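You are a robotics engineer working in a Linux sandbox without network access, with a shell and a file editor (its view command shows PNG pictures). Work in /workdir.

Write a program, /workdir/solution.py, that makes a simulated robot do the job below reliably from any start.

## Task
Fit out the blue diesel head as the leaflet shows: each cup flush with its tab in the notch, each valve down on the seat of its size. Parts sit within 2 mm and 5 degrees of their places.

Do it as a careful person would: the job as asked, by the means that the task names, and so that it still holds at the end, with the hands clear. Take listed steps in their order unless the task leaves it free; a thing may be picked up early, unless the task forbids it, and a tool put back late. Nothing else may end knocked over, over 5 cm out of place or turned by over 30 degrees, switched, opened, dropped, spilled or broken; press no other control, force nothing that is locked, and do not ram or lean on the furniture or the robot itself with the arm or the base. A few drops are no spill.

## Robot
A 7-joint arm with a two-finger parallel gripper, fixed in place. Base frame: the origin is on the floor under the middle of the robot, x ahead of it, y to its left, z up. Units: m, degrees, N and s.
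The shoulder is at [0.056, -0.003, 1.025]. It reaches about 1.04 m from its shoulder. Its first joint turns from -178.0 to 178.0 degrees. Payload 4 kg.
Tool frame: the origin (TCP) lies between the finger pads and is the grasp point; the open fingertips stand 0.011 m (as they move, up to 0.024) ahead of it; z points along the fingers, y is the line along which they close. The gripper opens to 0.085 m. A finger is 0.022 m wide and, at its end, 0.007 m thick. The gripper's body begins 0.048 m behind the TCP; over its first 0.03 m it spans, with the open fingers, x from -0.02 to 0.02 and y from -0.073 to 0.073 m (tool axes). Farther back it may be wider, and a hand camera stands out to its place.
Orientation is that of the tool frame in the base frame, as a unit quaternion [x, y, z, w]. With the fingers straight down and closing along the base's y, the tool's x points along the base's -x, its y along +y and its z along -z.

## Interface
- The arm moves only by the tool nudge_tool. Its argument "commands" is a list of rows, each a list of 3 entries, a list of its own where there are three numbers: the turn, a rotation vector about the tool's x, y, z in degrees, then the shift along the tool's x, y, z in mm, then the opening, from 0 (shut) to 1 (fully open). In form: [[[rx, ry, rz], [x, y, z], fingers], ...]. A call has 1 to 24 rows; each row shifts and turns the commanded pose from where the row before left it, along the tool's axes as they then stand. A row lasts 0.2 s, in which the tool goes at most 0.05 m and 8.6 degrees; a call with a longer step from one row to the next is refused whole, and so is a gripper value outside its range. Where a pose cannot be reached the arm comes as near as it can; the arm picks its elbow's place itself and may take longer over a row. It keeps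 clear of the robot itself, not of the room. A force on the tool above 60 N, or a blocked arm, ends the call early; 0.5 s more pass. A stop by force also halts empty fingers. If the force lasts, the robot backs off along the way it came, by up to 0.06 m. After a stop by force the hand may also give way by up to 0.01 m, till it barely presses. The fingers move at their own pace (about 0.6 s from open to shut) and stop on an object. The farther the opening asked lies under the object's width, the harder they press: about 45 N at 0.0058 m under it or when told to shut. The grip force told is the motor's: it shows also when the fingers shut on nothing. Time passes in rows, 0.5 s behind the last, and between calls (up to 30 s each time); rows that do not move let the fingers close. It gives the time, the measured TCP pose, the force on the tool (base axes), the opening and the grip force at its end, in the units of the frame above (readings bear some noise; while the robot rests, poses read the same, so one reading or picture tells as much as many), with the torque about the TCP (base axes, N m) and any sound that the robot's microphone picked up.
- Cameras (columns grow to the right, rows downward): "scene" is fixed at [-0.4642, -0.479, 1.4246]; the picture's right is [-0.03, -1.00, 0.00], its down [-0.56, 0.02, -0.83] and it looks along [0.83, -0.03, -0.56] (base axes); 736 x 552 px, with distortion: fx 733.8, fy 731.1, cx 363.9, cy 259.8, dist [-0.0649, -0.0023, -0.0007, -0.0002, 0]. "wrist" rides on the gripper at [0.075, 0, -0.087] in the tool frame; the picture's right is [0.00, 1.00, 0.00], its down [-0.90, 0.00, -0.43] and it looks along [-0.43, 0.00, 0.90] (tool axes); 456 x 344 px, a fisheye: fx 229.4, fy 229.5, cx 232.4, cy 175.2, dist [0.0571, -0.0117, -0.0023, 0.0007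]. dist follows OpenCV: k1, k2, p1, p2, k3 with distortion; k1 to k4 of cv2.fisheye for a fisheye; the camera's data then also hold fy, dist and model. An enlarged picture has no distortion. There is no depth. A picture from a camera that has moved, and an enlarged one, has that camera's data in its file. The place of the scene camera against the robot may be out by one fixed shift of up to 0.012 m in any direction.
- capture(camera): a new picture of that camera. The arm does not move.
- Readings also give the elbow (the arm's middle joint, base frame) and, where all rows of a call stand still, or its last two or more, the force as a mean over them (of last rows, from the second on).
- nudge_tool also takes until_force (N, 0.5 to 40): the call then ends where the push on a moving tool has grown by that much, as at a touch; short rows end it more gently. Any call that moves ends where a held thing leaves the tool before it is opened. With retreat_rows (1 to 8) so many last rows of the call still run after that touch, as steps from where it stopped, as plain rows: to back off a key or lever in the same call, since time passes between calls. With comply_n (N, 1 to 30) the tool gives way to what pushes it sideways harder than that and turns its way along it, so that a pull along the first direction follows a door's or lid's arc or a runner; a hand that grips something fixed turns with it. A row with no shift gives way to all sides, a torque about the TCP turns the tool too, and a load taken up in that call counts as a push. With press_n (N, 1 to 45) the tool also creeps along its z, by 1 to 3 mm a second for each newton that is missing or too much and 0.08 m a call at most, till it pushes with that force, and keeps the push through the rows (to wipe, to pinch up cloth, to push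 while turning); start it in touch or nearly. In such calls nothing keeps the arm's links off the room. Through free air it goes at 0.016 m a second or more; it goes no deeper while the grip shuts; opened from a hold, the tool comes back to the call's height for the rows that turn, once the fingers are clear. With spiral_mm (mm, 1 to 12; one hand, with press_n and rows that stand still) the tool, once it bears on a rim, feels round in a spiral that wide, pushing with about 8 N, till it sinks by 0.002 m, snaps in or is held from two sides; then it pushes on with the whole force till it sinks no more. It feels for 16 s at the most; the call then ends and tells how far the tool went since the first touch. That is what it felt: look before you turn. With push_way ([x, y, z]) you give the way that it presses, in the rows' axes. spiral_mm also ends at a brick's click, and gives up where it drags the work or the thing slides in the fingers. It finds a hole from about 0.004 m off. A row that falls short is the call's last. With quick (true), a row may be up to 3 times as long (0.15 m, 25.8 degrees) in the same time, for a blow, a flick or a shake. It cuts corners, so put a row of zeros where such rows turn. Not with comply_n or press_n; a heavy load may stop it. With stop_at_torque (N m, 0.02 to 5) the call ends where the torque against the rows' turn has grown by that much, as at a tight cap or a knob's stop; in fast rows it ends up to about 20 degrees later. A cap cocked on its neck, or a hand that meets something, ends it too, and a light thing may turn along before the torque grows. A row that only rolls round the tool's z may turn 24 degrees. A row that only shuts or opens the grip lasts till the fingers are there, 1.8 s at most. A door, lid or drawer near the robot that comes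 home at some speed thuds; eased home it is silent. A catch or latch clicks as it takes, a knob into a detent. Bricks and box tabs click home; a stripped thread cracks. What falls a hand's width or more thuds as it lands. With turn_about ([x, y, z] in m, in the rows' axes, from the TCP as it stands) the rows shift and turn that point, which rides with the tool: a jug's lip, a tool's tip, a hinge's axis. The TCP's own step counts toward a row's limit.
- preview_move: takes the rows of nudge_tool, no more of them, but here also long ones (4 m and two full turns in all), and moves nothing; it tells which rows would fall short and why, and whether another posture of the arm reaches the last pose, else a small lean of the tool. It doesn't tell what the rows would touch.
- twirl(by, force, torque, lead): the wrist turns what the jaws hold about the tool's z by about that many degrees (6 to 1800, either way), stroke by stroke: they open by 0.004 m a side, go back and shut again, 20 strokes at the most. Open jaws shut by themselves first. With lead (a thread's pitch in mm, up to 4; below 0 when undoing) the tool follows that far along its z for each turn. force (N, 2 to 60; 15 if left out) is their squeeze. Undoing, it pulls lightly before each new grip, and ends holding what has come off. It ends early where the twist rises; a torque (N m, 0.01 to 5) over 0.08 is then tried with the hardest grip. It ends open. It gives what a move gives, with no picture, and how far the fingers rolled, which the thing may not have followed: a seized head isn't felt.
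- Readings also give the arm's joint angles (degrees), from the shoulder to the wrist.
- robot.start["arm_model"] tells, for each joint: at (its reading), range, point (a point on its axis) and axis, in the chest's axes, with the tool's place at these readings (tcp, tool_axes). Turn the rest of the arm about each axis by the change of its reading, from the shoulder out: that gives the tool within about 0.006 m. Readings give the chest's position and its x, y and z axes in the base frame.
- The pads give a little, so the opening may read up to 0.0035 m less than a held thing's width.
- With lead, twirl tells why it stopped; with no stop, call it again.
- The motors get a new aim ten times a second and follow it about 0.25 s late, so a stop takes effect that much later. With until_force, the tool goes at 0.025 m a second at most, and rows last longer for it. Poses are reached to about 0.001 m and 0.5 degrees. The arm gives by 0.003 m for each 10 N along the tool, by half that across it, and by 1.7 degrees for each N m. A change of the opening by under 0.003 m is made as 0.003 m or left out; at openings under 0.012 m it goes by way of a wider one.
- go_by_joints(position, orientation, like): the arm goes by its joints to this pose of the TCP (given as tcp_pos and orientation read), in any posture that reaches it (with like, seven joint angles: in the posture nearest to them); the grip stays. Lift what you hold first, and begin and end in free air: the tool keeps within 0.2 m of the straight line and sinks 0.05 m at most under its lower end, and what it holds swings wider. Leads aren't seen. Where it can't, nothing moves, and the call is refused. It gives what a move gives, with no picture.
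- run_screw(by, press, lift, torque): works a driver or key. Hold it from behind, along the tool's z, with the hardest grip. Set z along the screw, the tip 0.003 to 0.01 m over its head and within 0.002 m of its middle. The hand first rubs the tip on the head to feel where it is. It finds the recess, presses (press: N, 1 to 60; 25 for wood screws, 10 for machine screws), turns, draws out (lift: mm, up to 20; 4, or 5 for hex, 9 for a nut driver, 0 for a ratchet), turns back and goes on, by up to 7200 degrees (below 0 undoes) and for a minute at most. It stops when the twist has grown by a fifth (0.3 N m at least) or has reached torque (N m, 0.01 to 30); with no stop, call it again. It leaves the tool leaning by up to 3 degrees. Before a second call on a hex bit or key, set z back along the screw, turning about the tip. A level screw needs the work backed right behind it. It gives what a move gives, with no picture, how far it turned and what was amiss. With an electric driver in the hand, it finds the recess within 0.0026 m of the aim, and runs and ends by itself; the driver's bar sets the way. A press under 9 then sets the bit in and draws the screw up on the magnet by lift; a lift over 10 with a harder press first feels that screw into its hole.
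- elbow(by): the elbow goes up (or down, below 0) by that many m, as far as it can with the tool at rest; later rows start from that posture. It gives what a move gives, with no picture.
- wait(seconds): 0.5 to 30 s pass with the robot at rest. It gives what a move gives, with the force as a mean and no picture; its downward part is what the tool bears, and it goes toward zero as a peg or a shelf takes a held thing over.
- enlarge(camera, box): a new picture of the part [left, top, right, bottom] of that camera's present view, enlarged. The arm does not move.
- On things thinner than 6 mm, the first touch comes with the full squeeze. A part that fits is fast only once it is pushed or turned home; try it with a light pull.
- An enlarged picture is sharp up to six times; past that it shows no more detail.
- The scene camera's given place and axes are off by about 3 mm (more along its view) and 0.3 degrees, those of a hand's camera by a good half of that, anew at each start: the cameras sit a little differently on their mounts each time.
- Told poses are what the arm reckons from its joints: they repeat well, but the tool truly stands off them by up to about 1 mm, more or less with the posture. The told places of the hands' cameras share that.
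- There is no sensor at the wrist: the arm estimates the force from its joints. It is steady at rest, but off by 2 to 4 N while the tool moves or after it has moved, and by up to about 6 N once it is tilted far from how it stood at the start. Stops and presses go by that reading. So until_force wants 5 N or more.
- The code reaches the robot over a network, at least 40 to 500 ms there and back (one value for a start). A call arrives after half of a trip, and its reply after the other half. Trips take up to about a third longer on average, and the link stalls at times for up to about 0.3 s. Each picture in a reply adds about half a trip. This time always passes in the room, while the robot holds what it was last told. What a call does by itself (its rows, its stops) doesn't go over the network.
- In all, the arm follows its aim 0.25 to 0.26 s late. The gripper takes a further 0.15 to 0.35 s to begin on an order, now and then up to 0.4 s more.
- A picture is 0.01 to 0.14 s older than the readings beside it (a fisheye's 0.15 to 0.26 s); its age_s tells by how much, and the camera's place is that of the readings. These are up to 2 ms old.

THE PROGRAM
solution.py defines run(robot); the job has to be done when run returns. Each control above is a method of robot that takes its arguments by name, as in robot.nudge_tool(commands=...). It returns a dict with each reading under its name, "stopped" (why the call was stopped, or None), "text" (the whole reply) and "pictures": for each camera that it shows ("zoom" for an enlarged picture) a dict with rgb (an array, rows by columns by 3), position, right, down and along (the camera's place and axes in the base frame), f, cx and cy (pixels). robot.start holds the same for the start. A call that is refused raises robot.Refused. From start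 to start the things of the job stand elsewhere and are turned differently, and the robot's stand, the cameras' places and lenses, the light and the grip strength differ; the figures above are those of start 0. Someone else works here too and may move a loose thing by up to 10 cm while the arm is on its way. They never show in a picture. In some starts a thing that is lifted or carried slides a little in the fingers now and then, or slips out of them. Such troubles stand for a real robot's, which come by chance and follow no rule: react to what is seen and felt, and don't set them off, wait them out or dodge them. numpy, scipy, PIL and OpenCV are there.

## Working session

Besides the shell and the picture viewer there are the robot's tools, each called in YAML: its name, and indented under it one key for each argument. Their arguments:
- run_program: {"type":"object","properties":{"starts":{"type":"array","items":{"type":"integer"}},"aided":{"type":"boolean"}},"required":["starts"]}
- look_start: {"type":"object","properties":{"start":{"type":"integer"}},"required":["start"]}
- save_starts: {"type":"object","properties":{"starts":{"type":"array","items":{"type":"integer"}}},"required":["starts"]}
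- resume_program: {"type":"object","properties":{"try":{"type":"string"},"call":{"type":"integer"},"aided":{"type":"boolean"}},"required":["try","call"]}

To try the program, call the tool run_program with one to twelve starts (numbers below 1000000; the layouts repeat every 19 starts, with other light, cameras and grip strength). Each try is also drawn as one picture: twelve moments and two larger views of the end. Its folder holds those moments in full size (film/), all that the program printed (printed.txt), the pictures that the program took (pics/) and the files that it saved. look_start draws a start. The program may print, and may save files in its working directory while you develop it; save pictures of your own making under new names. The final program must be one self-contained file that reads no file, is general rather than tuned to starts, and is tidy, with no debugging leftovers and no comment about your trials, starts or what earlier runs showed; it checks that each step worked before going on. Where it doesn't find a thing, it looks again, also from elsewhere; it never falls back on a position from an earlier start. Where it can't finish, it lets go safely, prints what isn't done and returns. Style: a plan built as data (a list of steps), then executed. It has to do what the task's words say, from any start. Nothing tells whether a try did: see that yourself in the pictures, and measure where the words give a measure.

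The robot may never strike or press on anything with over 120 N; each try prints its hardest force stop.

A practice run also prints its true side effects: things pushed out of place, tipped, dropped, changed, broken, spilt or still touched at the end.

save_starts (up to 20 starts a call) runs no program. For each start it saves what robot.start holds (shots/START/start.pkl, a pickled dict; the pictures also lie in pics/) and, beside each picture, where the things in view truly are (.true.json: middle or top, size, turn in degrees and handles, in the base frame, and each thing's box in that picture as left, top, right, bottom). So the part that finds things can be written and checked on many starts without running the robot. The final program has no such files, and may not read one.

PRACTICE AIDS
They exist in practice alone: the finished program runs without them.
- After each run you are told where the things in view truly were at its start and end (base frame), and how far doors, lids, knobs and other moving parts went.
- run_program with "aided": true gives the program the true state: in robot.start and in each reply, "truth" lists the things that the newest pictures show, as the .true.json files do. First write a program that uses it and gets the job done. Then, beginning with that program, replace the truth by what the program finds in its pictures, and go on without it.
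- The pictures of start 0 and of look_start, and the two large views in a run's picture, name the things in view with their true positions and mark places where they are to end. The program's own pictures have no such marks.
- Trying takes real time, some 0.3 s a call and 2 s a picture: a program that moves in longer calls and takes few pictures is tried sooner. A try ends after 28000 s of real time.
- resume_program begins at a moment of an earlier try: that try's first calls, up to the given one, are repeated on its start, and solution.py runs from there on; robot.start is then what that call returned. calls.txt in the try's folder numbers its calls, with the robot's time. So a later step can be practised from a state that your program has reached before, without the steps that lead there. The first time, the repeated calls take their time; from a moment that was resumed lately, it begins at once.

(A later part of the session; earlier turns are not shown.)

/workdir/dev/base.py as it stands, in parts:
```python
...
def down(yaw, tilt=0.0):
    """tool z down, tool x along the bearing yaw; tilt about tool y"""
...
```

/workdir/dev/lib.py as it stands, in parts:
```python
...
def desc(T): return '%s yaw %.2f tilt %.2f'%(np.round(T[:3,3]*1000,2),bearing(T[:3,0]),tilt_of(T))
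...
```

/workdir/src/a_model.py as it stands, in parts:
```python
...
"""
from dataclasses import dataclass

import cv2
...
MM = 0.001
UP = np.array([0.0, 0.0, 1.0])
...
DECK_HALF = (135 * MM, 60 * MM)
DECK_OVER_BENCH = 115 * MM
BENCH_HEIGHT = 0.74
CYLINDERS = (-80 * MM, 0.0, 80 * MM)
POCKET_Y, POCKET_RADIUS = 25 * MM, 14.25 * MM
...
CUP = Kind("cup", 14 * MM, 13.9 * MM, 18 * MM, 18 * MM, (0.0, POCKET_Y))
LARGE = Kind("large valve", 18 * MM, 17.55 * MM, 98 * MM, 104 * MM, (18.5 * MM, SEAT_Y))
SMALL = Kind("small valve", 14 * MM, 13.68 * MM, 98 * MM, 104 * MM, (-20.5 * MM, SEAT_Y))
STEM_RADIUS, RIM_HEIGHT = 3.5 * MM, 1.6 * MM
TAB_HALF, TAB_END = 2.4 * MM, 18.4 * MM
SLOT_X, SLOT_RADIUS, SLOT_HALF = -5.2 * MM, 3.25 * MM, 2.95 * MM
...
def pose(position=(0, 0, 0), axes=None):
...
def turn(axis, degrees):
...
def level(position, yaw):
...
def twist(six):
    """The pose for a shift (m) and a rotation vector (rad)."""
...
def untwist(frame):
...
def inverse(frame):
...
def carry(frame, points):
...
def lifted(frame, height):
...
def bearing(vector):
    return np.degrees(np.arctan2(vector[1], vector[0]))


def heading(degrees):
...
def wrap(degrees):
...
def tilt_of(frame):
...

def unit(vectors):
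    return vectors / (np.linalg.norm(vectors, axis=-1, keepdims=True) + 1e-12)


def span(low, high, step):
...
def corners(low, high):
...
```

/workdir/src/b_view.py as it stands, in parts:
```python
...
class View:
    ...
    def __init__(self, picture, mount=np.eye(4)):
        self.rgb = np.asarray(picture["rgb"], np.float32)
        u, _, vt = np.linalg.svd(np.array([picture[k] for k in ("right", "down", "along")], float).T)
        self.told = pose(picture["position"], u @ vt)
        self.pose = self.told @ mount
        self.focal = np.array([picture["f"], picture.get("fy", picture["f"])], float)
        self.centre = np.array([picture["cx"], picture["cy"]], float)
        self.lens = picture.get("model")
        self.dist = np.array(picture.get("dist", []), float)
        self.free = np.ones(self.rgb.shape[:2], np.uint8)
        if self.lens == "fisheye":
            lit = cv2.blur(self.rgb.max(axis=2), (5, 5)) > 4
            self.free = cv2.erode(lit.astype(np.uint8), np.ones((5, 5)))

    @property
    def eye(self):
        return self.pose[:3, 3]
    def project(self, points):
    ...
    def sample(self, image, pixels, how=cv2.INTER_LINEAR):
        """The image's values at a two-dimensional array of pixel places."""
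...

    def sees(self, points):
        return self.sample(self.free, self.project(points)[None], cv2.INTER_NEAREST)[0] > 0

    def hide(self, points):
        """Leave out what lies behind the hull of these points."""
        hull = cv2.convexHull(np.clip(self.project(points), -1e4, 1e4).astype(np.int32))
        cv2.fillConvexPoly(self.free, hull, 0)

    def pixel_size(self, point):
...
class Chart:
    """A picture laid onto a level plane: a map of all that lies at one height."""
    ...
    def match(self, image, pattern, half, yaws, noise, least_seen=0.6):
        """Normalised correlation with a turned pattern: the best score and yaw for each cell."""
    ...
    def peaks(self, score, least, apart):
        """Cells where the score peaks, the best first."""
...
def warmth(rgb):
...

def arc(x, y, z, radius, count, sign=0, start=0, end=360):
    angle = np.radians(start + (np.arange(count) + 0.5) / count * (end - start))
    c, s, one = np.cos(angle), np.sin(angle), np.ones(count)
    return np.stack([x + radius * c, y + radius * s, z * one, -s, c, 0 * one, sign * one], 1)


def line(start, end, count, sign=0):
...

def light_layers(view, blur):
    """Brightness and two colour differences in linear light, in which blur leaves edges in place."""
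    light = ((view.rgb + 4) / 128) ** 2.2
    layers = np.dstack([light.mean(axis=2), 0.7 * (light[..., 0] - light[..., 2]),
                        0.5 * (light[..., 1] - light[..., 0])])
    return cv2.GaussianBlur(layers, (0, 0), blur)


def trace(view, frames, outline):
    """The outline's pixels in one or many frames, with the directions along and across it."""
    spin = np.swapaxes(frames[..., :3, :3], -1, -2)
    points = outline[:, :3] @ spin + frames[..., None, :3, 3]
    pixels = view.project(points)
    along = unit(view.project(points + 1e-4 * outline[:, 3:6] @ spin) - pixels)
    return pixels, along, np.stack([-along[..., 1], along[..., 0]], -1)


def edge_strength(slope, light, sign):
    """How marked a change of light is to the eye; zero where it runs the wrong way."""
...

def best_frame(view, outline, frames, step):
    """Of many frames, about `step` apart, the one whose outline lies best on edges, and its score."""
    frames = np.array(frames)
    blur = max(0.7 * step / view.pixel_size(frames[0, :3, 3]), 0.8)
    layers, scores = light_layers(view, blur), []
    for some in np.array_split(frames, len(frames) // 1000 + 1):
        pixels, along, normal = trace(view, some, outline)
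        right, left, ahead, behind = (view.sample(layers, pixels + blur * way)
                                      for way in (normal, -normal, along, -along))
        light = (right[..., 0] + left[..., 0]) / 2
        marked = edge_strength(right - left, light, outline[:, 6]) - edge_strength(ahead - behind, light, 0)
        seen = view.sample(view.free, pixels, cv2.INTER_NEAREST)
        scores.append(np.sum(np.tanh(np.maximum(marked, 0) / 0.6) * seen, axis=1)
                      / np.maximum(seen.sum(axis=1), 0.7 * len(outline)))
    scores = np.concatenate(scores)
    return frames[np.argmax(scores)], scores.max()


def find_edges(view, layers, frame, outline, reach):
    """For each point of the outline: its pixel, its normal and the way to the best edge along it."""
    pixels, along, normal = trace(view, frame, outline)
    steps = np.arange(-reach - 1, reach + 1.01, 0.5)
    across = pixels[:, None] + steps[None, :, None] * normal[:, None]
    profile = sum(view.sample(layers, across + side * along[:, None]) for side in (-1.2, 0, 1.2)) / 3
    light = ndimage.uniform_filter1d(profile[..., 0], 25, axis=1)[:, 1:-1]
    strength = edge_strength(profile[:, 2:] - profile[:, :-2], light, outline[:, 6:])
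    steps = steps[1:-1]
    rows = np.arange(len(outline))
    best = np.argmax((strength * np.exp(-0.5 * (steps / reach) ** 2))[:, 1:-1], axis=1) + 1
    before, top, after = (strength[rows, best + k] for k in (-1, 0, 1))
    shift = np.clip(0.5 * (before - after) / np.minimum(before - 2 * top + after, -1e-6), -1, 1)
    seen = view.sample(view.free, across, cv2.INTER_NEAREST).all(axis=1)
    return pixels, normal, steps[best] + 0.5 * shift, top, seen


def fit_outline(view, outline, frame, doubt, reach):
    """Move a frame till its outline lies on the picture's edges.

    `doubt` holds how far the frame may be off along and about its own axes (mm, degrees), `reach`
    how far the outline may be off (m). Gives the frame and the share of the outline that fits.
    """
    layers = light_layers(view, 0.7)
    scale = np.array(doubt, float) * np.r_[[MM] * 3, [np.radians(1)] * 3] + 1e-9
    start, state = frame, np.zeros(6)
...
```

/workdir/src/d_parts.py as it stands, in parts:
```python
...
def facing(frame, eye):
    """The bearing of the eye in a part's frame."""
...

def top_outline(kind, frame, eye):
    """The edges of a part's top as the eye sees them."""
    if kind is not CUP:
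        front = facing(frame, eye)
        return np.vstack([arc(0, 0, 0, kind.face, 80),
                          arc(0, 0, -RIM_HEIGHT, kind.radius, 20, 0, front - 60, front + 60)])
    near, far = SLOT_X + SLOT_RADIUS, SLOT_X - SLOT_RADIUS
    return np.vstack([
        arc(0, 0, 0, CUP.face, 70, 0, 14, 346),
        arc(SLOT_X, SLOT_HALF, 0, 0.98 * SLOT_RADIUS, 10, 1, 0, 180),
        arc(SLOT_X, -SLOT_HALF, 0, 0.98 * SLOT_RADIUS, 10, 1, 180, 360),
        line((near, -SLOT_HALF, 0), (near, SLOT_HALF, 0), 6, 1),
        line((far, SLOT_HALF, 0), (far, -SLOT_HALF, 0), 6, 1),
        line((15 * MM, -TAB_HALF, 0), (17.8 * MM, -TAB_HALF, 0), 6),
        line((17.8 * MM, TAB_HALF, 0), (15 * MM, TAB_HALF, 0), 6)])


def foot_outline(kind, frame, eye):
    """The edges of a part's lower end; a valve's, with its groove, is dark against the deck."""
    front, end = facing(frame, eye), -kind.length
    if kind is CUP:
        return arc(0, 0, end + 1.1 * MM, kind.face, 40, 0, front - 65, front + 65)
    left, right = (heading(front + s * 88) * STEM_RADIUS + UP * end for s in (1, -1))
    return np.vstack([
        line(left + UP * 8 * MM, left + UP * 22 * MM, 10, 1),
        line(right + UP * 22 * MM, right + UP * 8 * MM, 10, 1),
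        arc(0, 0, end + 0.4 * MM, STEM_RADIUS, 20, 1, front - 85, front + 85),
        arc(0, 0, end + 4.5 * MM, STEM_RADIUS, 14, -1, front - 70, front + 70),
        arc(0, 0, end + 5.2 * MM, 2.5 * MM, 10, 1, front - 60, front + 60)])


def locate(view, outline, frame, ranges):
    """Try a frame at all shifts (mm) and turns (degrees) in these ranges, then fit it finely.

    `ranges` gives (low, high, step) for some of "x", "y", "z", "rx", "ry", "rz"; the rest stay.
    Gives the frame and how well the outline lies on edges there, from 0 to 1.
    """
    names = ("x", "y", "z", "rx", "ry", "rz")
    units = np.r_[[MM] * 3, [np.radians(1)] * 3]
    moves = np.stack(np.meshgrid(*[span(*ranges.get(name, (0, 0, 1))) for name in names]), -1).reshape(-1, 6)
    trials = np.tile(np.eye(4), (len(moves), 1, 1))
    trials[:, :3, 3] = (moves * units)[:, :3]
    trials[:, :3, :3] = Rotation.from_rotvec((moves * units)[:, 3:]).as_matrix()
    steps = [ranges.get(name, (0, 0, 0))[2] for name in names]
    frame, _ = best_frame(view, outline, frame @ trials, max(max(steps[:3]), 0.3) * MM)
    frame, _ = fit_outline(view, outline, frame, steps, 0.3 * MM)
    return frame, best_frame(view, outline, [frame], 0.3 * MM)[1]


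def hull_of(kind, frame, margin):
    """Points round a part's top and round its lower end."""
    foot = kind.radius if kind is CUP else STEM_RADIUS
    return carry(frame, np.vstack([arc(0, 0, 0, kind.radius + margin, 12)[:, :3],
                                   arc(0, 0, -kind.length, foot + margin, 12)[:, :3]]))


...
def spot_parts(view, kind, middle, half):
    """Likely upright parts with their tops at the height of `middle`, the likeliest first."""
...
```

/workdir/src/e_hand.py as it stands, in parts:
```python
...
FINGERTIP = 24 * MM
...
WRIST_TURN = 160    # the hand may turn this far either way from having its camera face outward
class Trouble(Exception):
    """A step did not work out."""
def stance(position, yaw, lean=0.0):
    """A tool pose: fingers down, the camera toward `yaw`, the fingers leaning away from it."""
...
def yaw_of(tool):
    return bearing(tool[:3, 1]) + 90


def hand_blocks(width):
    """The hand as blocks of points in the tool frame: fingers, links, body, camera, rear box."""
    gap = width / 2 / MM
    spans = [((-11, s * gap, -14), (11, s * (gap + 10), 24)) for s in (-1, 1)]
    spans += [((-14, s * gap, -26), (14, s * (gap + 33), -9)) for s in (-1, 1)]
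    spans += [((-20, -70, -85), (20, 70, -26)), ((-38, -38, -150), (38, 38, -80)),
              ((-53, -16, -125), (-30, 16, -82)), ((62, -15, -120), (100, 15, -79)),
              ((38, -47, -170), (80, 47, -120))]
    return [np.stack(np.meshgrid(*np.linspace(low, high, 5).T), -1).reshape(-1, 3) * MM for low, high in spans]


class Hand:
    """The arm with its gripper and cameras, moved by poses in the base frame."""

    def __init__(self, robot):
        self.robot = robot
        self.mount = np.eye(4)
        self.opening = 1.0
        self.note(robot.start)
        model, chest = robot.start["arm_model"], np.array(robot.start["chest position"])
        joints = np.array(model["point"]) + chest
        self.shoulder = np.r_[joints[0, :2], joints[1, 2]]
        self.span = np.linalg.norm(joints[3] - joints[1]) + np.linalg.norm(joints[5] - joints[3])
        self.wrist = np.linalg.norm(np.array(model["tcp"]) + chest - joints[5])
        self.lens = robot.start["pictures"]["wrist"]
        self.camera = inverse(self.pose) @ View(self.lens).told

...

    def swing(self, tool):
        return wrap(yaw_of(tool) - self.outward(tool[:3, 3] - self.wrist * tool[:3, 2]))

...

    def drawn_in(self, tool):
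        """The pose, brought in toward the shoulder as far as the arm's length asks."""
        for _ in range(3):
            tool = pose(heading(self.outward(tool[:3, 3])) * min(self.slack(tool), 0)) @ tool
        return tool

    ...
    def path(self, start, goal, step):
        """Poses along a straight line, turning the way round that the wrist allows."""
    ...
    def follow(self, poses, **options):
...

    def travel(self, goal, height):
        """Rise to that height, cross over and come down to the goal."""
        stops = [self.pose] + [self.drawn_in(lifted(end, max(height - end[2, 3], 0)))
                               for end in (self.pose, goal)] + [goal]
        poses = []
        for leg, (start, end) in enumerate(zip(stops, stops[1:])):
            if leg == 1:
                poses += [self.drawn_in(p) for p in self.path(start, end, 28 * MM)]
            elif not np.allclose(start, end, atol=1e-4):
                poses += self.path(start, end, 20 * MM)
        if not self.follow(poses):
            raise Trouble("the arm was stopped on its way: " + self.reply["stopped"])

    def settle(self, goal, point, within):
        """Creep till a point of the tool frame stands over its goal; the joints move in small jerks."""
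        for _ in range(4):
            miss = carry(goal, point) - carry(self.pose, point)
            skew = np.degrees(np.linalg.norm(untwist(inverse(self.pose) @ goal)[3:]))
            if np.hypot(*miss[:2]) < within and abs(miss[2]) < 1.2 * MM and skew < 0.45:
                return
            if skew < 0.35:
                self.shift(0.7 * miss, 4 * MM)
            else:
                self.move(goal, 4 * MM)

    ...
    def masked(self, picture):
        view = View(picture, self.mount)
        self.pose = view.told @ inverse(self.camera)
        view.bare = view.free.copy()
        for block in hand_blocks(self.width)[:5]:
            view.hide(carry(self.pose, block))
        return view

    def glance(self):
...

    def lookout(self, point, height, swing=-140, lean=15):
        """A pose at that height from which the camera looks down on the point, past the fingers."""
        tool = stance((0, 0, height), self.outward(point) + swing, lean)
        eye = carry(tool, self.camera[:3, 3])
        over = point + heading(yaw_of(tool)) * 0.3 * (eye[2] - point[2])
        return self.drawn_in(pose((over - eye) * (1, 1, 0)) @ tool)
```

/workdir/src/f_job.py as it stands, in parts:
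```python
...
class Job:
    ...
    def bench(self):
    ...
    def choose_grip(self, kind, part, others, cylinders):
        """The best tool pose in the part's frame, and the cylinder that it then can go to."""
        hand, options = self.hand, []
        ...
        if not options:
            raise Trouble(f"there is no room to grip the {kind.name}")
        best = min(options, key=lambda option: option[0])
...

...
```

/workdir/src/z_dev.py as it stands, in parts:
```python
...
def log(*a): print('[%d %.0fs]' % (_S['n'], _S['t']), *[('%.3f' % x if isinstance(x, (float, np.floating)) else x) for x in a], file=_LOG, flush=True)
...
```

View /workdir/pics/a.jpg

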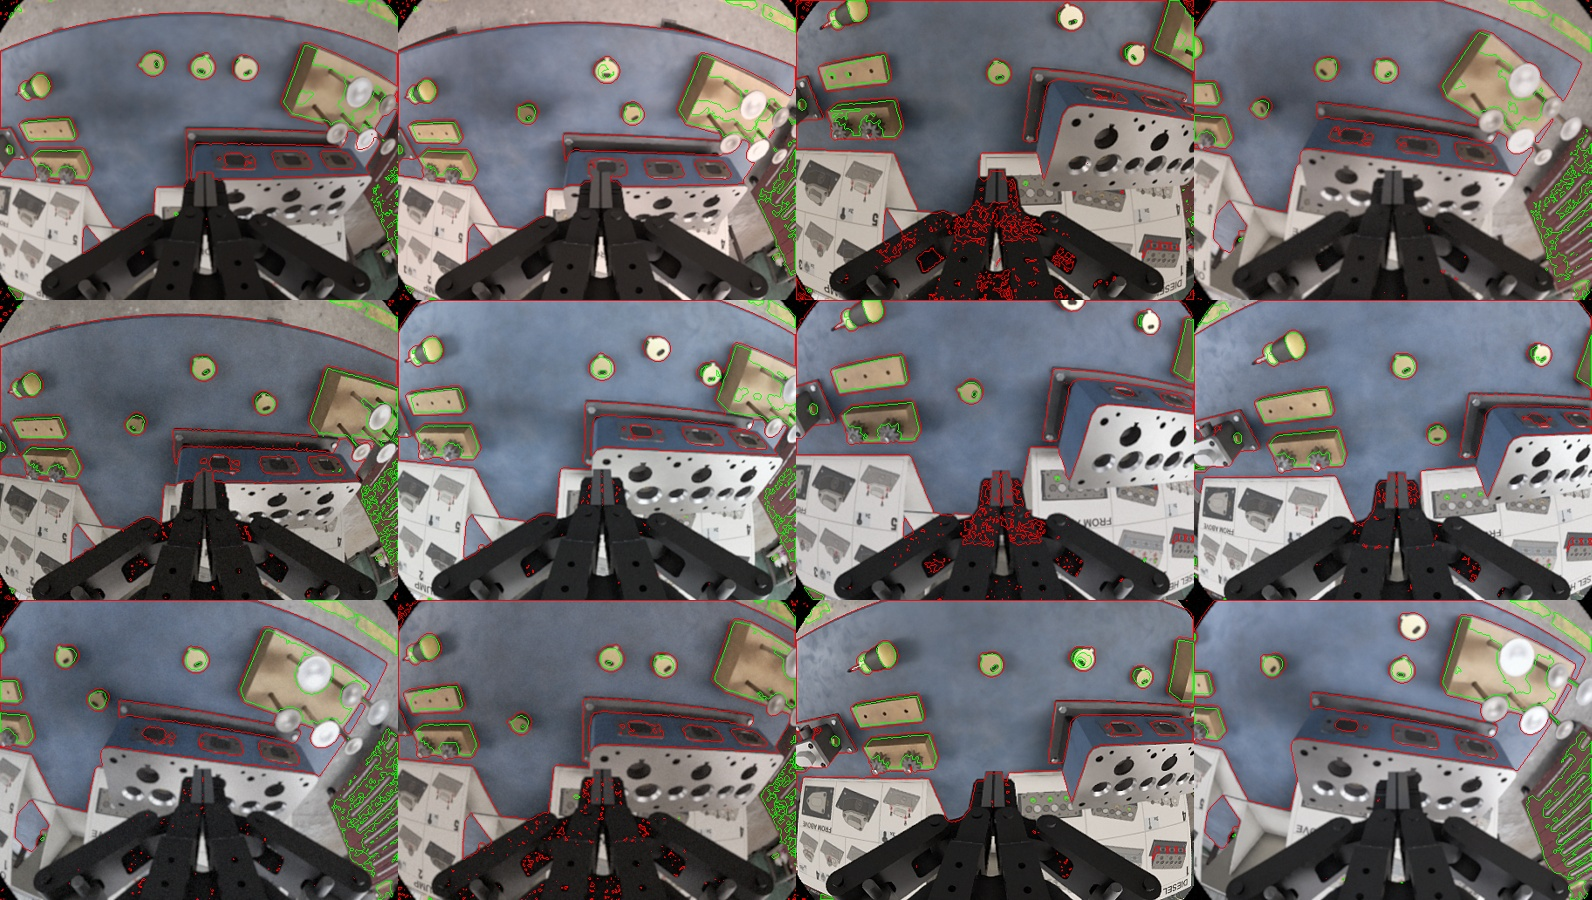

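```bash
cd /workdir && cp -r src bak/src_015 && python3 - <<'E'
# ---------------- a_model
p='src/a_model.py'; s=open(p).read()
s=s.replace('''from dataclasses import dataclass
''','''import copy
from dataclasses import dataclass
''')
s=s.replace('''BENCH_HEIGHT = 0.74
''','''PLATE_RIM, PLATE_HEIGHT = 18 * MM, 14 * MM
BENCH_HEIGHT = 0.74
''')
s=s.replace('''STEM_RADIUS, RIM_HEIGHT''','''KINDS = (CUP, LARGE, SMALL)
STEM_RADIUS, RIM_HEIGHT''')
s=s.replace('TAB_HALF, TAB_END = 2.4 * MM, 18.4 * MM','TAB_HALF, TAB_END, TAB_HEIGHT = 2.4 * MM, 18.4 * MM, 4 * MM')
s=s.replace('''    return np.degrees(np.arctan2(vector[1], vector[0]))''','''    return np.degrees(np.arctan2(vector[..., 1], vector[..., 0]))''')
s=s.replace('''def unit(vectors):''','''def gap_between(one, other):
    """The distance and the angle between two poses."""
    six = untwist(inverse(one) @ other)
    return np.linalg.norm(six[:3]), np.degrees(np.linalg.norm(six[3:]))


def unit(vectors):''')
open(p,'w').write(s)

# ---------------- b_view
p='src/b_view.py'; s=open(p).read()
s=s.replace('''            self.free = cv2.erode(lit.astype(np.uint8), np.ones((5, 5)))
''','''            self.free = cv2.erode(lit.astype(np.uint8), np.ones((5, 5)))
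        self.whole = self.free
        self.blurred = {}
''')
s=s.replace('''    def sees(self, points):
        return self.sample(self.free, self.project(points)[None], cv2.INTER_NEAREST)[0] > 0

    def hide(self, points):
        """Leave out what lies behind the hull of these points."""
        hull = cv2.convexHull(np.clip(self.project(points), -1e4, 1e4).astype(np.int32))
        cv2.fillConvexPoly(self.free, hull, 0)
''','''    def without(self, things):
        """The same view, less what lies behind the hull of each of these sets of points."""
        view = copy.copy(self)
        view.free = self.free.copy()
        for points in things:
            hull = cv2.convexHull(np.clip(self.project(points), -1e4, 1e4).astype(np.int32))
            cv2.fillConvexPoly(view.free, hull, 0)
        return view

    def layers(self, blur):
        """Brightness and two colour differences in linear light, in which blur leaves edges in place."""
        blur = round(blur, 1)
        if blur not in self.blurred:
            light = ((self.rgb + 4) / 128) ** 2.2
            layers = np.dstack([light.mean(axis=2), 0.7 * (light[..., 0] - light[..., 2]),
                                0.5 * (light[..., 1] - light[..., 0])])
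            self.blurred[blur] = cv2.GaussianBlur(layers, (0, 0), blur)
        return self.blurred[blur]
''')
a=s.index('def light_layers'); b=s.index('def trace')
s=s[:a]+'''def moved(frame, outline):
    return np.c_[carry(frame, outline[:, :3]), outline[:, 3:6] @ frame[:3, :3].T, outline[:, 6]]


'''+s[b:]
a=s.index('def best_frame'); b=s.index('def find_edges')
s=s[:a]+'''def edge_scores(view, outline, frames, step):
    """For many frames, about `step` apart: how well the outline lies on edges, from 0 to 1."""
    frames = np.array(frames)
    blur = max(0.7 * step / view.pixel_size(frames[0, :3, 3]), 0.8)
    layers, scores = view.layers(blur), []
    for some in np.array_split(frames, len(frames) // 1000 + 1):
        pixels, along, normal = trace(view, some, outline)
        right, left, ahead, behind = (view.sample(layers, pixels + blur * way)
                                      for way in (normal, -normal, along, -along))
        light = (right[..., 0] + left[..., 0]) / 2
        marked = edge_strength(right - left, light, outline[:, 6]) - edge_strength(ahead - behind, light, 0)
        seen = view.sample(view.free, pixels, cv2.INTER_NEAREST)
        scores.append(np.sum(np.tanh(np.maximum(marked, 0) / 0.6) * seen, axis=1)
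                      / np.maximum(seen.sum(axis=1), 0.7 * len(outline)))
    return np.concatenate(scores)


'''+s[b:]
s=s.replace('def find_edges(view, layers, frame, outline, reach):','def find_edges(view, frame, outline, reach):')
s=s.replace('profile = sum(view.sample(layers, across','profile = sum(view.sample(view.layers(0.7), across')
a=s.index('def fit_outline')
s=s[:a]+'''def fit_outline(sights, frame, doubt, reach):
    """Move a frame till its outlines lie on the edges in one or more pictures.

    `sights` pairs each view with its outline. `doubt` holds how far the frame may be off along and
    about its own axes (mm, degrees), `reach` how far an outline may be off (m). Gives the frame and
    the share of the outlines that fits.
    """
    scale = np.array(doubt, float) * MM_AND_DEGREES + 1e-9
    start, state = frame, np.zeros(6)
    reach = float(np.clip(reach / sights[0][0].pixel_size(frame[:3, 3]), 2, 24))
    for reach in np.r_[np.geomspace(reach, 2, 6), 2, 2]:
        edges = [find_edges(view, frame, outline, reach) for view, outline in sights]
        pixels, normal, offset, strength, seen = (np.concatenate(column) for column in zip(*edges))
        if seen.sum() < 20:
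            return frame, 0.0
        trust = seen * np.clip(strength / 0.3, 0, 1) ** 2

        def misses(at):
            trial = start @ twist(at * scale)
            now = np.vstack([view.project(carry(trial, outline[:, :3])) for view, outline in sights])
            return np.sum((now - pixels) * normal, axis=1) - offset

        miss = misses(state)
        slopes = np.stack([(misses(state + 1e-3 * e) - miss) * 1e3 for e in np.eye(6)], 1)
        step = np.zeros(6)
        for width in np.geomspace(reach, max(0.2 * reach, 0.4), 6):
            weight = trust / (1 + ((miss + slopes @ step) / width) ** 2) ** 2 / max(0.25 * reach, 0.6) ** 2
            step = -np.linalg.solve(slopes.T @ (slopes * weight[:, None]) + np.eye(6),
                                    slopes.T @ (miss * weight) + state)
        state = state + step
        frame = start @ twist(state * scale)
    fits = seen & (np.abs(misses(state)) < 1.2) & (strength > 0.12)
    return frame, fits.sum() / max(seen.sum(), 0.25 * len(seen))


def trial_moves(ranges):
    """All shifts (mm) and turns (degrees) in ranges (low, high, step), named as in AXES."""
    moves = np.stack(np.meshgrid(*[span(*ranges.get(name, (0, 0, 1))) for name in AXES]), -1)
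    moves = moves.reshape(-1, 6) * MM_AND_DEGREES
    trials = np.tile(np.eye(4), (len(moves), 1, 1))
    trials[:, :3, 3] = moves[:, :3]
    trials[:, :3, :3] = Rotation.from_rotvec(moves[:, 3:]).as_matrix()
    return trials


def locate(view, outline, frame, ranges, pivot=None):
    """Try a frame at all moves in these ranges, then fit it finely; gives it with its edge score.

    The moves go along and about the axes of `pivot`, or else the frame's own.
    """
    pivot = frame if pivot is None else pivot
    inner = inverse(pivot) @ frame
    outline, trials = moved(inner, outline), pivot @ trial_moves(ranges)
    steps = [ranges.get(name, (0, 0, 0))[2] for name in AXES]
    best = trials[np.argmax(edge_scores(view, outline, trials, max(*steps[:3], 0.3) * MM))]
    best, _ = fit_outline([(view, outline)], best, steps, 0.3 * MM)
    return best @ inner, edge_scores(view, outline, [best], 0.3 * MM)[0]
'''
s=s.replace('''
def arc(x, y''','''
AXES = ("x", "y", "z", "rx", "ry", "rz")
MM_AND_DEGREES = np.r_[[MM] * 3, [np.radians(1)] * 3]


def arc(x, y''')
open(p,'w').write(s)

# ---------------- d_parts
p='src/d_parts.py'; s=open(p).read()
a=s.index('def locate'); b=s.index('def hull_of')
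s=s[:a]+s[b:]
a=s.index('def top_outline'); b=s.index('def foot_outline')
s=s[:a]+'''def slot_outline():
    near, far = SLOT_X + SLOT_RADIUS, SLOT_X - SLOT_RADIUS
    return np.vstack([arc(SLOT_X, SLOT_HALF, 0, 0.98 * SLOT_RADIUS, 10, 1, 0, 180),
                      arc(SLOT_X, -SLOT_HALF, 0, 0.98 * SLOT_RADIUS, 10, 1, 180, 360),
                      line((near, -SLOT_HALF, 0), (near, SLOT_HALF, 0), 6, 1),
                      line((far, SLOT_HALF, 0), (far, -SLOT_HALF, 0), 6, 1)])


def top_outline(kind, frame, eye):
    """The edges of a part's top as the eye sees them."""
    if kind is CUP:
        return np.vstack([arc(0, 0, 0, CUP.face, 70, 0, 14, 346), slot_outline()]
                         + [line((15 * MM, y, 0), (17.8 * MM, y, 0), 6) for y in (-TAB_HALF, TAB_HALF)])
    front = facing(frame, eye)
    return np.vstack([arc(0, 0, 0, kind.face, 80),
                      arc(0, 0, -RIM_HEIGHT, kind.radius, 20, 0, front - 60, front + 60)])


'''+s[b:]
s+='''

# ---------------------------------------------------------------- parts that have fallen

def unhidden(outline, frame, eye):
    """The part of an outline that the cup's own body does not hide."""
    points = outline[:, None, :3]
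    rays = points + unit(carry(inverse(frame), eye) - points) * np.array([1.5, 3, 6, 10, 15, 22])[:, None] * MM
    inside = ((np.hypot(rays[..., 0], rays[..., 1]) < CUP.radius - 0.5 * MM)
              & (np.abs(rays[..., 2] + CUP.length / 2) < CUP.length / 2 - 0.4 * MM))
    return outline[~inside.any(axis=1)]


def body_outline(kind, frame, eye):
    """The edges of a part's round body as the eye sees them, however it lies."""
    front = facing(frame, eye)
    radius, start, count = (CUP.radius, 2 * MM, 8) if kind is CUP else (STEM_RADIUS, 22 * MM, 30)
    sides = [line(side - UP * start, side - UP * (kind.length - 2 * MM), count)
             for side in (heading(front + s * 88) * radius for s in (1, -1))]
    if kind is not CUP:
        return np.vstack(sides + [arc(0, 0, -RIM_HEIGHT / 2, kind.radius, 40), arc(0, 0, -kind.length, radius, 8)])
    rims = [arc(0, 0, z, CUP.radius - 0.2 * MM, 36) for z in (-0.2 * MM, 0.4 * MM - CUP.length)]
    aslant = abs(unit(eye - frame[:3, 3]) @ frame[:3, 2]) < 0.95
    return unhidden(np.vstack(rims + sides * int(aslant)), frame, eye)


def tab_outline(frame, eye):
    """The edges of a cup's tab and slot that the eye can see."""
    sides, ends = (-TAB_HALF, TAB_HALF), (0, -TAB_HEIGHT)
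    edges = [line((14.5 * MM, y, z), (TAB_END, y, z), 4) for y in sides for z in ends]
    edges += [line((TAB_END, -TAB_HALF, z), (TAB_END, TAB_HALF, z), 4) for z in ends]
    edges += [line((TAB_END, y, 0), (TAB_END, y, -TAB_HEIGHT), 4) for y in sides]
    return unhidden(np.vstack(edges + [slot_outline()[::2]]), frame, eye)


def centred(kind):
    """A part's frame as seen from its middle."""
    return pose(UP * kind.length / 2)


def middle_of(kind, frame):
    return carry(frame, -UP * kind.length / 2)


def lying(kind):
    """The pose of a part on its side, x up, with its middle over the origin."""
    thin = kind.radius if kind is CUP else STEM_RADIUS
    slope = np.degrees(np.arctan2(kind.radius - thin, kind.length))
    return pose(UP * (kind.radius + thin) / 2) @ turn("y", slope - 90) @ centred(kind)


def fit_body(kind, views, guesses, shifts):
    """Of these guesses, each tried at these shifts, the pose that suits all views best, with its score."""
    def scores(frame, trials, step):
        return np.mean([edge_scores(view, body_outline(kind, frame, view.eye), trials, step) for view in views], axis=0)

    trials = [trial_moves(shifts) @ guess for guess in guesses]
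    rough = [scores(guess, some, 1.6 * MM) for guess, some in zip(guesses, trials)]
    found = []
    for best in np.argsort([-some.max() for some in rough])[:3]:
        frame = trials[best][np.argmax(rough[best])]
        for reach in (2.5 * MM, 1.2 * MM):
            sights = [(view, body_outline(kind, frame, view.eye)) for view in views]
            frame, _ = fit_outline(sights, frame, (2, 2, 2, 6, 6, 0), reach)
        found.append((frame, scores(frame, [frame], 0.6 * MM)[0]))
    return max(found, key=lambda pair: pair[1])


def fit_fallen_cup(views, middle):
    """The pose of a cup near that point, however it lies, with its score."""
    ways = [(tilt, yaw) for tilt in span(0, 90, 15)
            for yaw in np.linspace(0, 360, int(24 * np.sin(np.radians(tilt))) + 1, endpoint=False)]
    body, score = fit_body(CUP, views, [level(middle, yaw) @ turn("y", tilt) @ centred(CUP) for tilt, yaw in ways],
                           dict(x=(-4, 4, 2), y=(-4, 4, 2), z=(-4, 12, 2.7)))

    def evidence(frame):
        sights = [(view, tab_outline(frame, view.eye)) for view in views]
        return sum((edge_scores(view, outline, [frame], 0.6 * MM)[0] - 0.3) * len(outline)
                   for view, outline in sights if len(outline))

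    other_end = pose(-UP * CUP.length) @ turn("x", 180)
    return max((end @ turn("z", angle) for end in (body, body @ other_end) for angle in range(0, 360, 4)),
               key=evidence), score
'''
open(p,'w').write(s)
E
cat > src/d_room.py <<'E'

# ---------------------------------------------------------------- the bench round the head

def over_deck(head, points, margin=0.0):
    return np.all(np.abs(carry(inverse(head), points)[..., :2]) < np.array(DECK_HALF) + margin, axis=-1)


def disc(radius, cell):
    steps = np.arange(-int(radius / cell), int(radius / cell) + 1) * cell
    return (np.hypot(*np.meshgrid(steps, steps)) <= radius + 1e-6).astype(np.uint8)


class Room:
    """What several pictures show round the head: upright parts, bare bench and other things."""

    CELL, HALF = 2.5 * MM, 0.45
    MARGINS = (2.5 * MM, 5 * MM, 7.5 * MM, 12.5 * MM)

    def __init__(self, head, views):
        self.head, self.views = head, views
        self.middle = carry(head, (-0.08, 0.05, -DECK_OVER_BENCH))
        self.bench = self.middle[2]
        self.casting = carry(head, corners(np.r_[-np.array(DECK_HALF), -DECK_OVER_BENCH], np.r_[DECK_HALF, 0]))
        charts = self.charts(0.0, [self.casting])
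        self.points = charts[0].points
        self.local = carry(inverse(head), self.points)
        before = (np.abs(self.local[..., 0]) < 0.25) & (np.abs(self.local[..., 1] - 0.15) < 0.06)
        self.blue = np.percentile(np.concatenate([warmth(c.rgb)[before & (c.seen > 0)] for c in charts]), 40)
        self.bare, _ = self.footprints(charts)
        self.upright = {kind: self.spot_upright(kind) for kind in KINDS}
        self.ceilings = None

    def charts(self, height, hidden):
        return [Chart(view.without(hidden), self.middle + UP * height, self.HALF, self.CELL) for view in self.views]

    def cells(self, points):
        """Row and column of the map for each point."""
        cell = np.rint((points[..., :2] - self.points[0, 0, :2]) / self.CELL).astype(int)
        return tuple(np.clip(cell[..., k], 0, len(self.points) - 1) for k in (1, 0))

    def footprints(self, charts):
        """Where some picture shows the bench itself, and where all show something else on it."""
        bare = np.any([(c.seen > 0) & (warmth(c.rgb) < self.blue + 0.085) for c in charts], axis=0)
        labels, _ = ndimage.label(ndimage.binary_opening(bare, iterations=2))
        widest = labels == np.argmax(np.bincount(labels.ravel())[1:]) + 1
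        top = cv2.fillConvexPoly(np.zeros(bare.shape, np.uint8), cv2.convexHull(np.argwhere(widest)[:, ::-1].copy()), 1)
        seen = np.any([c.seen > 0 for c in charts], axis=0)
        return bare & (top > 0), ndimage.binary_opening(seen & ~bare & (top > 0))

    # parts

    def spot_upright(self, kind):
        """The parts of a kind that stand on the bench or in their block, the surest first."""
        sighted = []
        for view in self.views:
            sighted += spot_parts(view, kind, np.r_[view.eye[:2], self.bench + kind.stands], 0.22)
        found = []
        for frame, score in sorted(sighted, key=lambda pair: -pair[1]):
            top = frame[:3, 3]
            if (not self.bare[self.cells(top)] and not over_deck(self.head, top, 10 * MM)
                    and carry(inverse(self.head), top)[1] > -0.1
                    and all(np.linalg.norm(top - other[:3, 3]) > 24 * MM for other in found)):
                found.append(frame)
                log("upright", kind.name, desc(frame), score)
        return found

    def spot_fallen_cups(self, seated):
        """The middles of brass things of a cup's size that are not known cups, the likeliest first."""
        known = [hull_of(CUP, frame, 3 * MM) for frame in self.upright[CUP] + seated]
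        outer = disc(32 * MM, self.CELL)
        inner, hole = (np.pad(d, (len(outer) - len(d)) // 2) for d in (disc(11 * MM, self.CELL), disc(24 * MM, self.CELL)))
        kernel = inner / inner.sum() - 0.8 * (outer - hole) / (outer - hole).sum()
        found = []
        for on_deck in (True, False):
            charts = self.charts(11 * MM + on_deck * DECK_OVER_BENCH, known + [self.casting] * (not on_deck))
            brass = sum(c.seen * np.clip((warmth(c.rgb) - self.blue - 0.19) / 0.1, 0, 1) for c in charts)
            score = cv2.filter2D(brass / np.maximum(sum(c.seen for c in charts), 1), -1, kernel)
            score[over_deck(self.head, self.points) != on_deck] = 0
            score[self.local[..., 1] < -0.15] = 0
            found += [(score[cell] - 0.5 * np.linalg.norm(self.local[cell][:2]), charts[0].points[cell])
                      for cell in charts[0].peaks(score, 0.35, 20 * MM)]
        log("brass", [(round(float(s), 2), p.round(3).tolist()) for s, p in found])
        return [point for _, point in sorted(found, key=lambda pair: -pair[0])]

    def spot_fallen_valves(self, kind):
        """Rough poses of valves that lie on the bench, the likeliest first."""
        rest = lying(kind)

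        def pattern(x, y):
            top = x - rest[0, 3]
            half = np.maximum(STEM_RADIUS, kind.radius - 1.5 * np.maximum(top - 3 * MM, 0))
            off = np.maximum(np.abs(y) - half, np.maximum(-top - 2 * MM, top - kind.length))
            return 1.0 * (off < 0), 1.0 * (off < 8 * MM)

        found = []
        for chart in self.charts(kind.radius / 2, [self.casting]):
            other = np.clip((warmth(chart.rgb) - self.blue) / 0.12, 0, 1)
            score, yaw = chart.match(other, pattern, 65 * MM, np.arange(0, 360, 5), 0.1, 0.8)
            score[(self.local[..., 1] < -0.1) | self.bare & (score < 0.7)] = 0
            found += [(score[cell], level(self.points[cell], yaw[cell]) @ rest) for cell in chart.peaks(score, 0.55, 40 * MM)]
        log("lying", [(round(float(s), 2), desc(f)) for s, f in found])
        return [frame for _, frame in sorted(found, key=lambda pair: -pair[0])]

    # room for the hand

    def clear_for(self, kind, part):
        """Work out how high the hand has to stay everywhere when it is to take this part."""
        others = [(other, frame) for other in KINDS for frame in self.upright[other]
                  if np.linalg.norm(middle_of(other, frame) - middle_of(kind, part)) > 18 * MM]
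        low = [(kind, part)] + [pair for pair in others if pair[0] is CUP]
        _, taken = self.footprints(self.charts(0.0, [self.casting] + [hull_of(*pair, 5 * MM) for pair in low]))
        in_block = kind is not CUP and tilt_of(part) < 10
        heights = taken * (45 * MM if in_block else LARGE.stands + 3 * MM)
        heights[over_deck(self.head, self.points, PLATE_RIM + 5 * MM) & taken] = PLATE_HEIGHT
        heights[over_deck(self.head, self.points, PLATE_RIM)] = PLATE_HEIGHT
        for other, frame in others:
            near = np.linalg.norm(self.points[..., :2] - frame[:2, 3], axis=-1) < other.radius + 1 * MM
            heights[near] = np.maximum(heights[near], other.stands + 2 * MM)
        leaflet = np.clip(2.5 * (-0.09 - self.local[..., 1]), 0, 0.3)
        heights = np.maximum(heights, leaflet)
        heights[over_deck(self.head, self.points, 2 * MM)] = DECK_OVER_BENCH
        self.ceilings = [self.bench + cv2.dilate(heights, disc(margin, self.CELL)) for margin in self.MARGINS]
        self.open = ndimage.distance_transform_edt((self.bare | ~taken & (self.near(kind, part))) & (heights == 0)) * self.CELL

    def near(self, kind, part):
        return np.linalg.norm(self.points[..., :2] - middle_of(kind, part)[:2], axis=-1) < kind.length / 2 + 20 * MM

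    def crowding(self, points):
        """For each set of points: within how many of the MARGINS it comes to something."""
        cells = self.cells(points)
        return sum(np.any(points[..., 2] < ceiling[cells] + 1 * MM, axis=-1).astype(int) for ceiling in self.ceilings)

    def free_spots(self, kind, robot):
        """A few places on the bench with room all round, near the robot."""
        need = kind.length / 2 + 18 * MM
        merit = np.minimum(self.open, need + 50 * MM) - 0.15 * np.linalg.norm(self.points[..., :2] - robot[:2], axis=-1)
        merit[self.open < need] = -np.inf
        spots = []
        while len(spots) < 4 and np.isfinite(merit.max()):
            spots.append(self.points[np.unravel_index(np.argmax(merit), merit.shape)])
            merit[np.linalg.norm(self.points - spots[-1], axis=-1) < 45 * MM] = -np.inf
        return spots
E
python3 - <<'E'
p='/workdir/src/e_hand.py'; s=open(p).read()
s=s.replace('''    return bearing(tool[:3, 1]) + 90
''','''    return bearing(tool[..., :3, 1]) + 90


def lean_of(tool):
    """How far the fingers are from pointing straight down."""
    return np.degrees(np.arccos(np.clip(-tool[..., 2, 2], -1, 1)))
''')
a=s.index('def hand_blocks'); b=s.index('class Hand')
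s=s[:a]+'''def hand_blocks(width):
    """The hand as blocks of points in the tool frame: fingers, links, body, camera and wrist."""
    gap = width / 2 / MM
    spans = [((-11, s * gap, -14), (11, s * (gap + 8), 24)) for s in (-1, 1)]
    spans += [((-14, s * gap, -26), (14, s * (gap + 33), -9)) for s in (-1, 1)]
    spans += [((-20, -70, -85), (20, 70, -26)), ((-36, -36, -150), (36, 36, -80)),
              ((-53, -16, -125), (-30, 16, -82)), ((62, -15, -120), (100, 15, -79)),
              ((38, -47, -170), (80, 47, -120)), ((-44, -44, -330), (44, 44, -150))]
    blocks = []
    for low, high in spans:
        axes = [np.linspace(a, b, int(abs(b - a) / (18 - high[2] / 8)) + 2) for a, b in zip(low, high)]
        blocks.append(np.stack(np.meshgrid(*axes), -1).reshape(-1, 3) * MM)
    return blocks


'''+s[b:]
s=s.replace('''        self.span = np.linalg.norm(joints[3] - joints[1]) + np.linalg.norm(joints[5] - joints[3])
''','''        self.upper_arm = np.linalg.norm(joints[3] - joints[1])
        self.forearm = np.linalg.norm(joints[5] - joints[3])
''')
a=s.index('    def swing'); b=s.index('    def drawn_in')
s=s[:a]+'''    def wrist_at(self, tool):
        """Where the wrist is for this tool pose, from the shoulder."""
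        return tool[..., :3, 3] - self.wrist * tool[..., :3, 2] - self.shoulder

    def swing(self, tool):
        return wrap(yaw_of(tool) - bearing(self.wrist_at(tool)))

    def slack(self, tool):
        """How much farther out the wrist could go at this height."""
        x, y, z = self.wrist_at(tool).T
        return np.sqrt(np.maximum((self.upper_arm + self.forearm - 8 * MM) ** 2 - z ** 2, 0)) - np.hypot(x, y)

    def reaches(self, tools):
        """Which of these poses the arm takes with its elbow up and its wrist bent the usual way."""
        wrist = self.wrist_at(tools)
        far = np.linalg.norm(wrist, axis=1, keepdims=True)
        bend = (self.forearm ** 2 + far ** 2 - self.upper_arm ** 2) / (2 * self.forearm * far)
        rise = np.arcsin(wrist[:, 2:] / far) - np.arccos(np.clip(bend, -1, 1))
        out = unit(wrist * (1, 1, 0))
        forearm = np.cos(rise) * out + np.sin(rise) * UP
        hinge = np.cross(forearm, tools[:, :3, 2])
        roll = np.arccos(np.clip(-np.sum(unit(hinge) * tools[:, :3, 1], axis=1), -1, 1))
        return ((self.slack(tools) >= 0) & (far[:, 0] > 0.28)
                & (np.sum(hinge * np.cross(UP, out), axis=1) > 0.12)
                & (np.sum(forearm * tools[:, :3, 2], axis=1) > np.cos(np.radians(110)))
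                & (np.maximum(np.degrees(roll), np.abs(self.swing(tools))) <= WRIST_TURN))

'''+s[b:]
a=s.index('    def travel'); b=s.index('    def settle')
s=s[:a]+'''    def travel(self, goal, height):
        """Rise to that height, cross over and come down to the goal; a leaning hand crosses upright."""
        ends = [self.drawn_in(lifted(end, max(height - end[2, 3], 0))) for end in (self.pose, goal)]
        tops = [self.drawn_in(stance(end[:3, 3], yaw_of(end))) if lean_of(end) > 33 else end for end in ends]
        stops = [self.pose, ends[0], *tops, ends[1], goal]
        poses = []
        for leg, (start, end) in enumerate(zip(stops, stops[1:])):
            if leg in (0, 4) and not np.allclose(start, end, atol=1e-4):
                poses += self.path(start, end, 20 * MM)
            elif leg == 2 or not np.allclose(start, end, atol=1e-4):
                poses += [self.drawn_in(p) for p in self.path(start, end, 28 * MM)]
        if not self.follow(poses):
            raise Trouble("the arm was stopped on its way: " + self.reply["stopped"])
        if gap_between(self.pose, goal)[0] > 10 * MM or gap_between(self.pose, goal)[1] > 5:
            raise Trouble("the arm fell short of its goal")

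'''+s[b:]
s=s.replace('''        view.bare = view.free.copy()
        for block in hand_blocks(self.width)[:5]:
            view.hide(carry(self.pose, block))
        return view
''','''        return view.without([carry(self.pose, block) for block in hand_blocks(self.width)[:5]])
''')
s=s.replace('''    def lookout(self, point, height, swing=-140, lean=15):''','''    def lookout(self, point, height, swing=-140, lean=15, slant=0.3):''')
s=s.replace("* 0.3 * (eye[2]","* slant * (eye[2]")
open(p,'w').write(s)
E
cat > src/e_plan.py <<'E'

# ---------------------------------------------------------------- ways to hold a part and to turn it over

@dataclass(frozen=True)
class Grip:
    tool: np.ndarray    # the tool's pose in the part's frame
    width: float        # the part's width between the pads
    cost: float
    final: bool = False  # whether the part can be set into the head with it

    @property
    def opening(self):
        return self.width + 12 * MM


@dataclass(frozen=True)
class Move:
    """Take the part so, and bring it to that cylinder or else to rest on the bench in that pose."""
    part: np.ndarray
    grip: Grip
    cylinder: int = None
    rest: np.ndarray = None


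def from_above(angle, lean, depth, ahead=0.0):
    """A tool pose that has the middle of the part's top that deep between the pads (mm)."""
    return stance((0, 0, 0), angle, lean) @ pose((-ahead * MM, 0, -depth * MM))


def nested(angle, lean):
    """A leaning tool pose whose fingertips clear the bench both with the cup standing and lying."""
    cos, sin, _ = heading(abs(lean))
    tip = -UP * (15 - 11 * sin) - np.sign(lean) * heading(angle) * (11 - 11 * cos)
    return stance(tip * MM, angle, lean) @ pose((0, 0, -FINGERTIP))


def cup_grips():
    across, beside_tab = 2 * CUP.radius, np.r_[-36:37:6, 144:217:6]
    steep = (35, 45, 55, -35, -45, -55)
    bottom, middle = pose(-UP * CUP.length) @ turn("x", 180), inverse(centred(CUP))
    grips = [Grip(from_above(angle, lean, 14 + 0.1 * abs(lean)), across, 0.03 * abs(wrap(angle - 10)), True)
             for angle in beside_tab for lean in span(-32, 32, 8)]
    grips += [Grip(nested(angle, lean), across, 0) for angle in beside_tab for lean in steep]
    grips += [Grip(bottom @ nested(angle, lean), across, 0) for angle in (0, 180) for lean in steep]
    grips += [Grip(bottom @ from_above(angle, lean, 15), across, 0)
              for angle in range(0, 360, 30) for lean in (0, 24, -24)]
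    grips += [Grip(from_above(angle, lean, 15, 0) , across + 8 * MM, 20) for angle in (90, 270) for lean in (0, 16, -16)]
    grips += [Grip(from_above(angle, 0, 21.5), across, 30) for angle in beside_tab[::3]]
    for angle in range(0, 360, 10):
        for flip in (0, 180):
            end = turn("z", flip) @ pose((0, 0, 3 * MM - FINGERTIP))
            grips.append(Grip(middle @ turn("z", angle) @ turn("x", 90) @ end, CUP.length, 0))
            grips.append(Grip(middle @ turn("z", angle) @ turn("y", 90) @ end, across + 4 * MM, 30))
    return grips


def valve_grips(kind):
    across = 2 * kind.radius
    grips = [Grip(from_above(0, lean, 5), across, 0, True) for lean in (20, 26)]
    grips += [Grip(from_above(0, lean, 11), across, 10, True) for lean in (20, 26)]
    grips += [Grip(from_above(0, lean, 17 - (across - 28 * MM) / 2 / MM, -3), across, 20, True) for lean in (28, 36)]
    over_stem = (-14 * MM, 0, 3 * MM + FINGERTIP)
    grips += [Grip(inverse(lying(kind)) @ stance(over_stem, yaw), 2 * STEM_RADIUS, 0) for yaw in (0, 180)]
    return grips


GRIPS = {CUP: cup_grips(), LARGE: valve_grips(LARGE), SMALL: valve_grips(SMALL)}
CROWDING_COST = np.array([0, 5, 25, 60, np.inf])
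REGRIP_COST = 80


def efforts(hand, room, frames, grips):
    """How awkward each grip is on a part in each of these poses; infinite where it cannot be had."""
    tools = np.array(frames)[:, None] @ np.array([grip.tool for grip in grips])
    costs = np.full(tools.shape[:2], np.inf)
    able = (lean_of(tools) < 60) & (np.abs(tools[..., 2, 1]) < 0.35)
    able[able] = hand.reaches(tools[able]) & hand.reaches(lifted(tools[able], 45 * MM))
    for column, grip in enumerate(grips):
        some = tools[able[:, column], column]
        if len(some):
            points = np.vstack(hand_blocks(grip.opening)) @ np.swapaxes(some[:, :3, :3], 1, 2) + some[:, None, :3, 3]
            costs[able[:, column], column] = (CROWDING_COST[room.crowding(points)] + 0.1 * lean_of(some)
                                              + 40 * np.abs(some[:, 2, 1]) + 0.01 * np.abs(hand.swing(some) + 125))
    return costs


def resting_poses(hand, room, kind):
    """Poses in which a part can be left on a free spot of the bench."""
    ways = [lying(kind)]
    if kind is CUP:
        ways += [pose(UP * CUP.length), turn("x", 180)] + [lying(CUP) @ turn("z", roll) for roll in (60, -60, 110, -110)]
    return [level(spot, yaw) @ way for spot in room.free_spots(kind, hand.shoulder)
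            for yaw in range(0, 360, 30) for way in ways]


def plan_move(hand, room, kind, part, places):
    """The first move of the easiest way to one of these places, regripping on the bench if need be."""
    grips, cylinders = GRIPS[kind], list(places)
    own = np.array([grip.cost for grip in grips])
    alike = [part] if kind is CUP else [part @ turn("z", angle) for angle in range(0, 360, 15)]
    taking = efforts(hand, room, alike, grips) + own
    placing = np.tile([0 if grip.final else np.inf for grip in grips], (len(places), 1))
    if kind is CUP:
        placing = placing + efforts(hand, room, [lifted(places[c], 14 * MM) for c in cylinders], grips)
    onward = direct = placing.min(axis=0)
    rests = resting_poses(hand, room, kind) if np.min(taking + direct) > REGRIP_COST else []
    if rests:
        resting = efforts(hand, room, rests, grips)
        for _ in range(4):
            leaving = resting + np.min(resting + own + onward, axis=1, keepdims=True) + REGRIP_COST
            onward = np.minimum(direct, leaving.min(axis=0))
    row, column = np.unravel_index(np.argmin(taking + onward), taking.shape)
    log("plan", np.min(taking + onward), taking[row, column], column, "lean", lean_of(alike[row] @ grips[column].tool), "swing", hand.swing(alike[row] @ grips[column].tool), len(rests))
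    if not np.isfinite(np.min(taking + onward)):
        raise Trouble(f"there is no room to grip the {kind.name}")
    if direct[column] <= onward[column]:
        return Move(alike[row], grips[column], cylinder=cylinders[np.argmin(placing[:, column])])
    return Move(alike[row], grips[column], rest=rests[np.argmin(leaving[:, column])])
E
```

```text
(no output)
```

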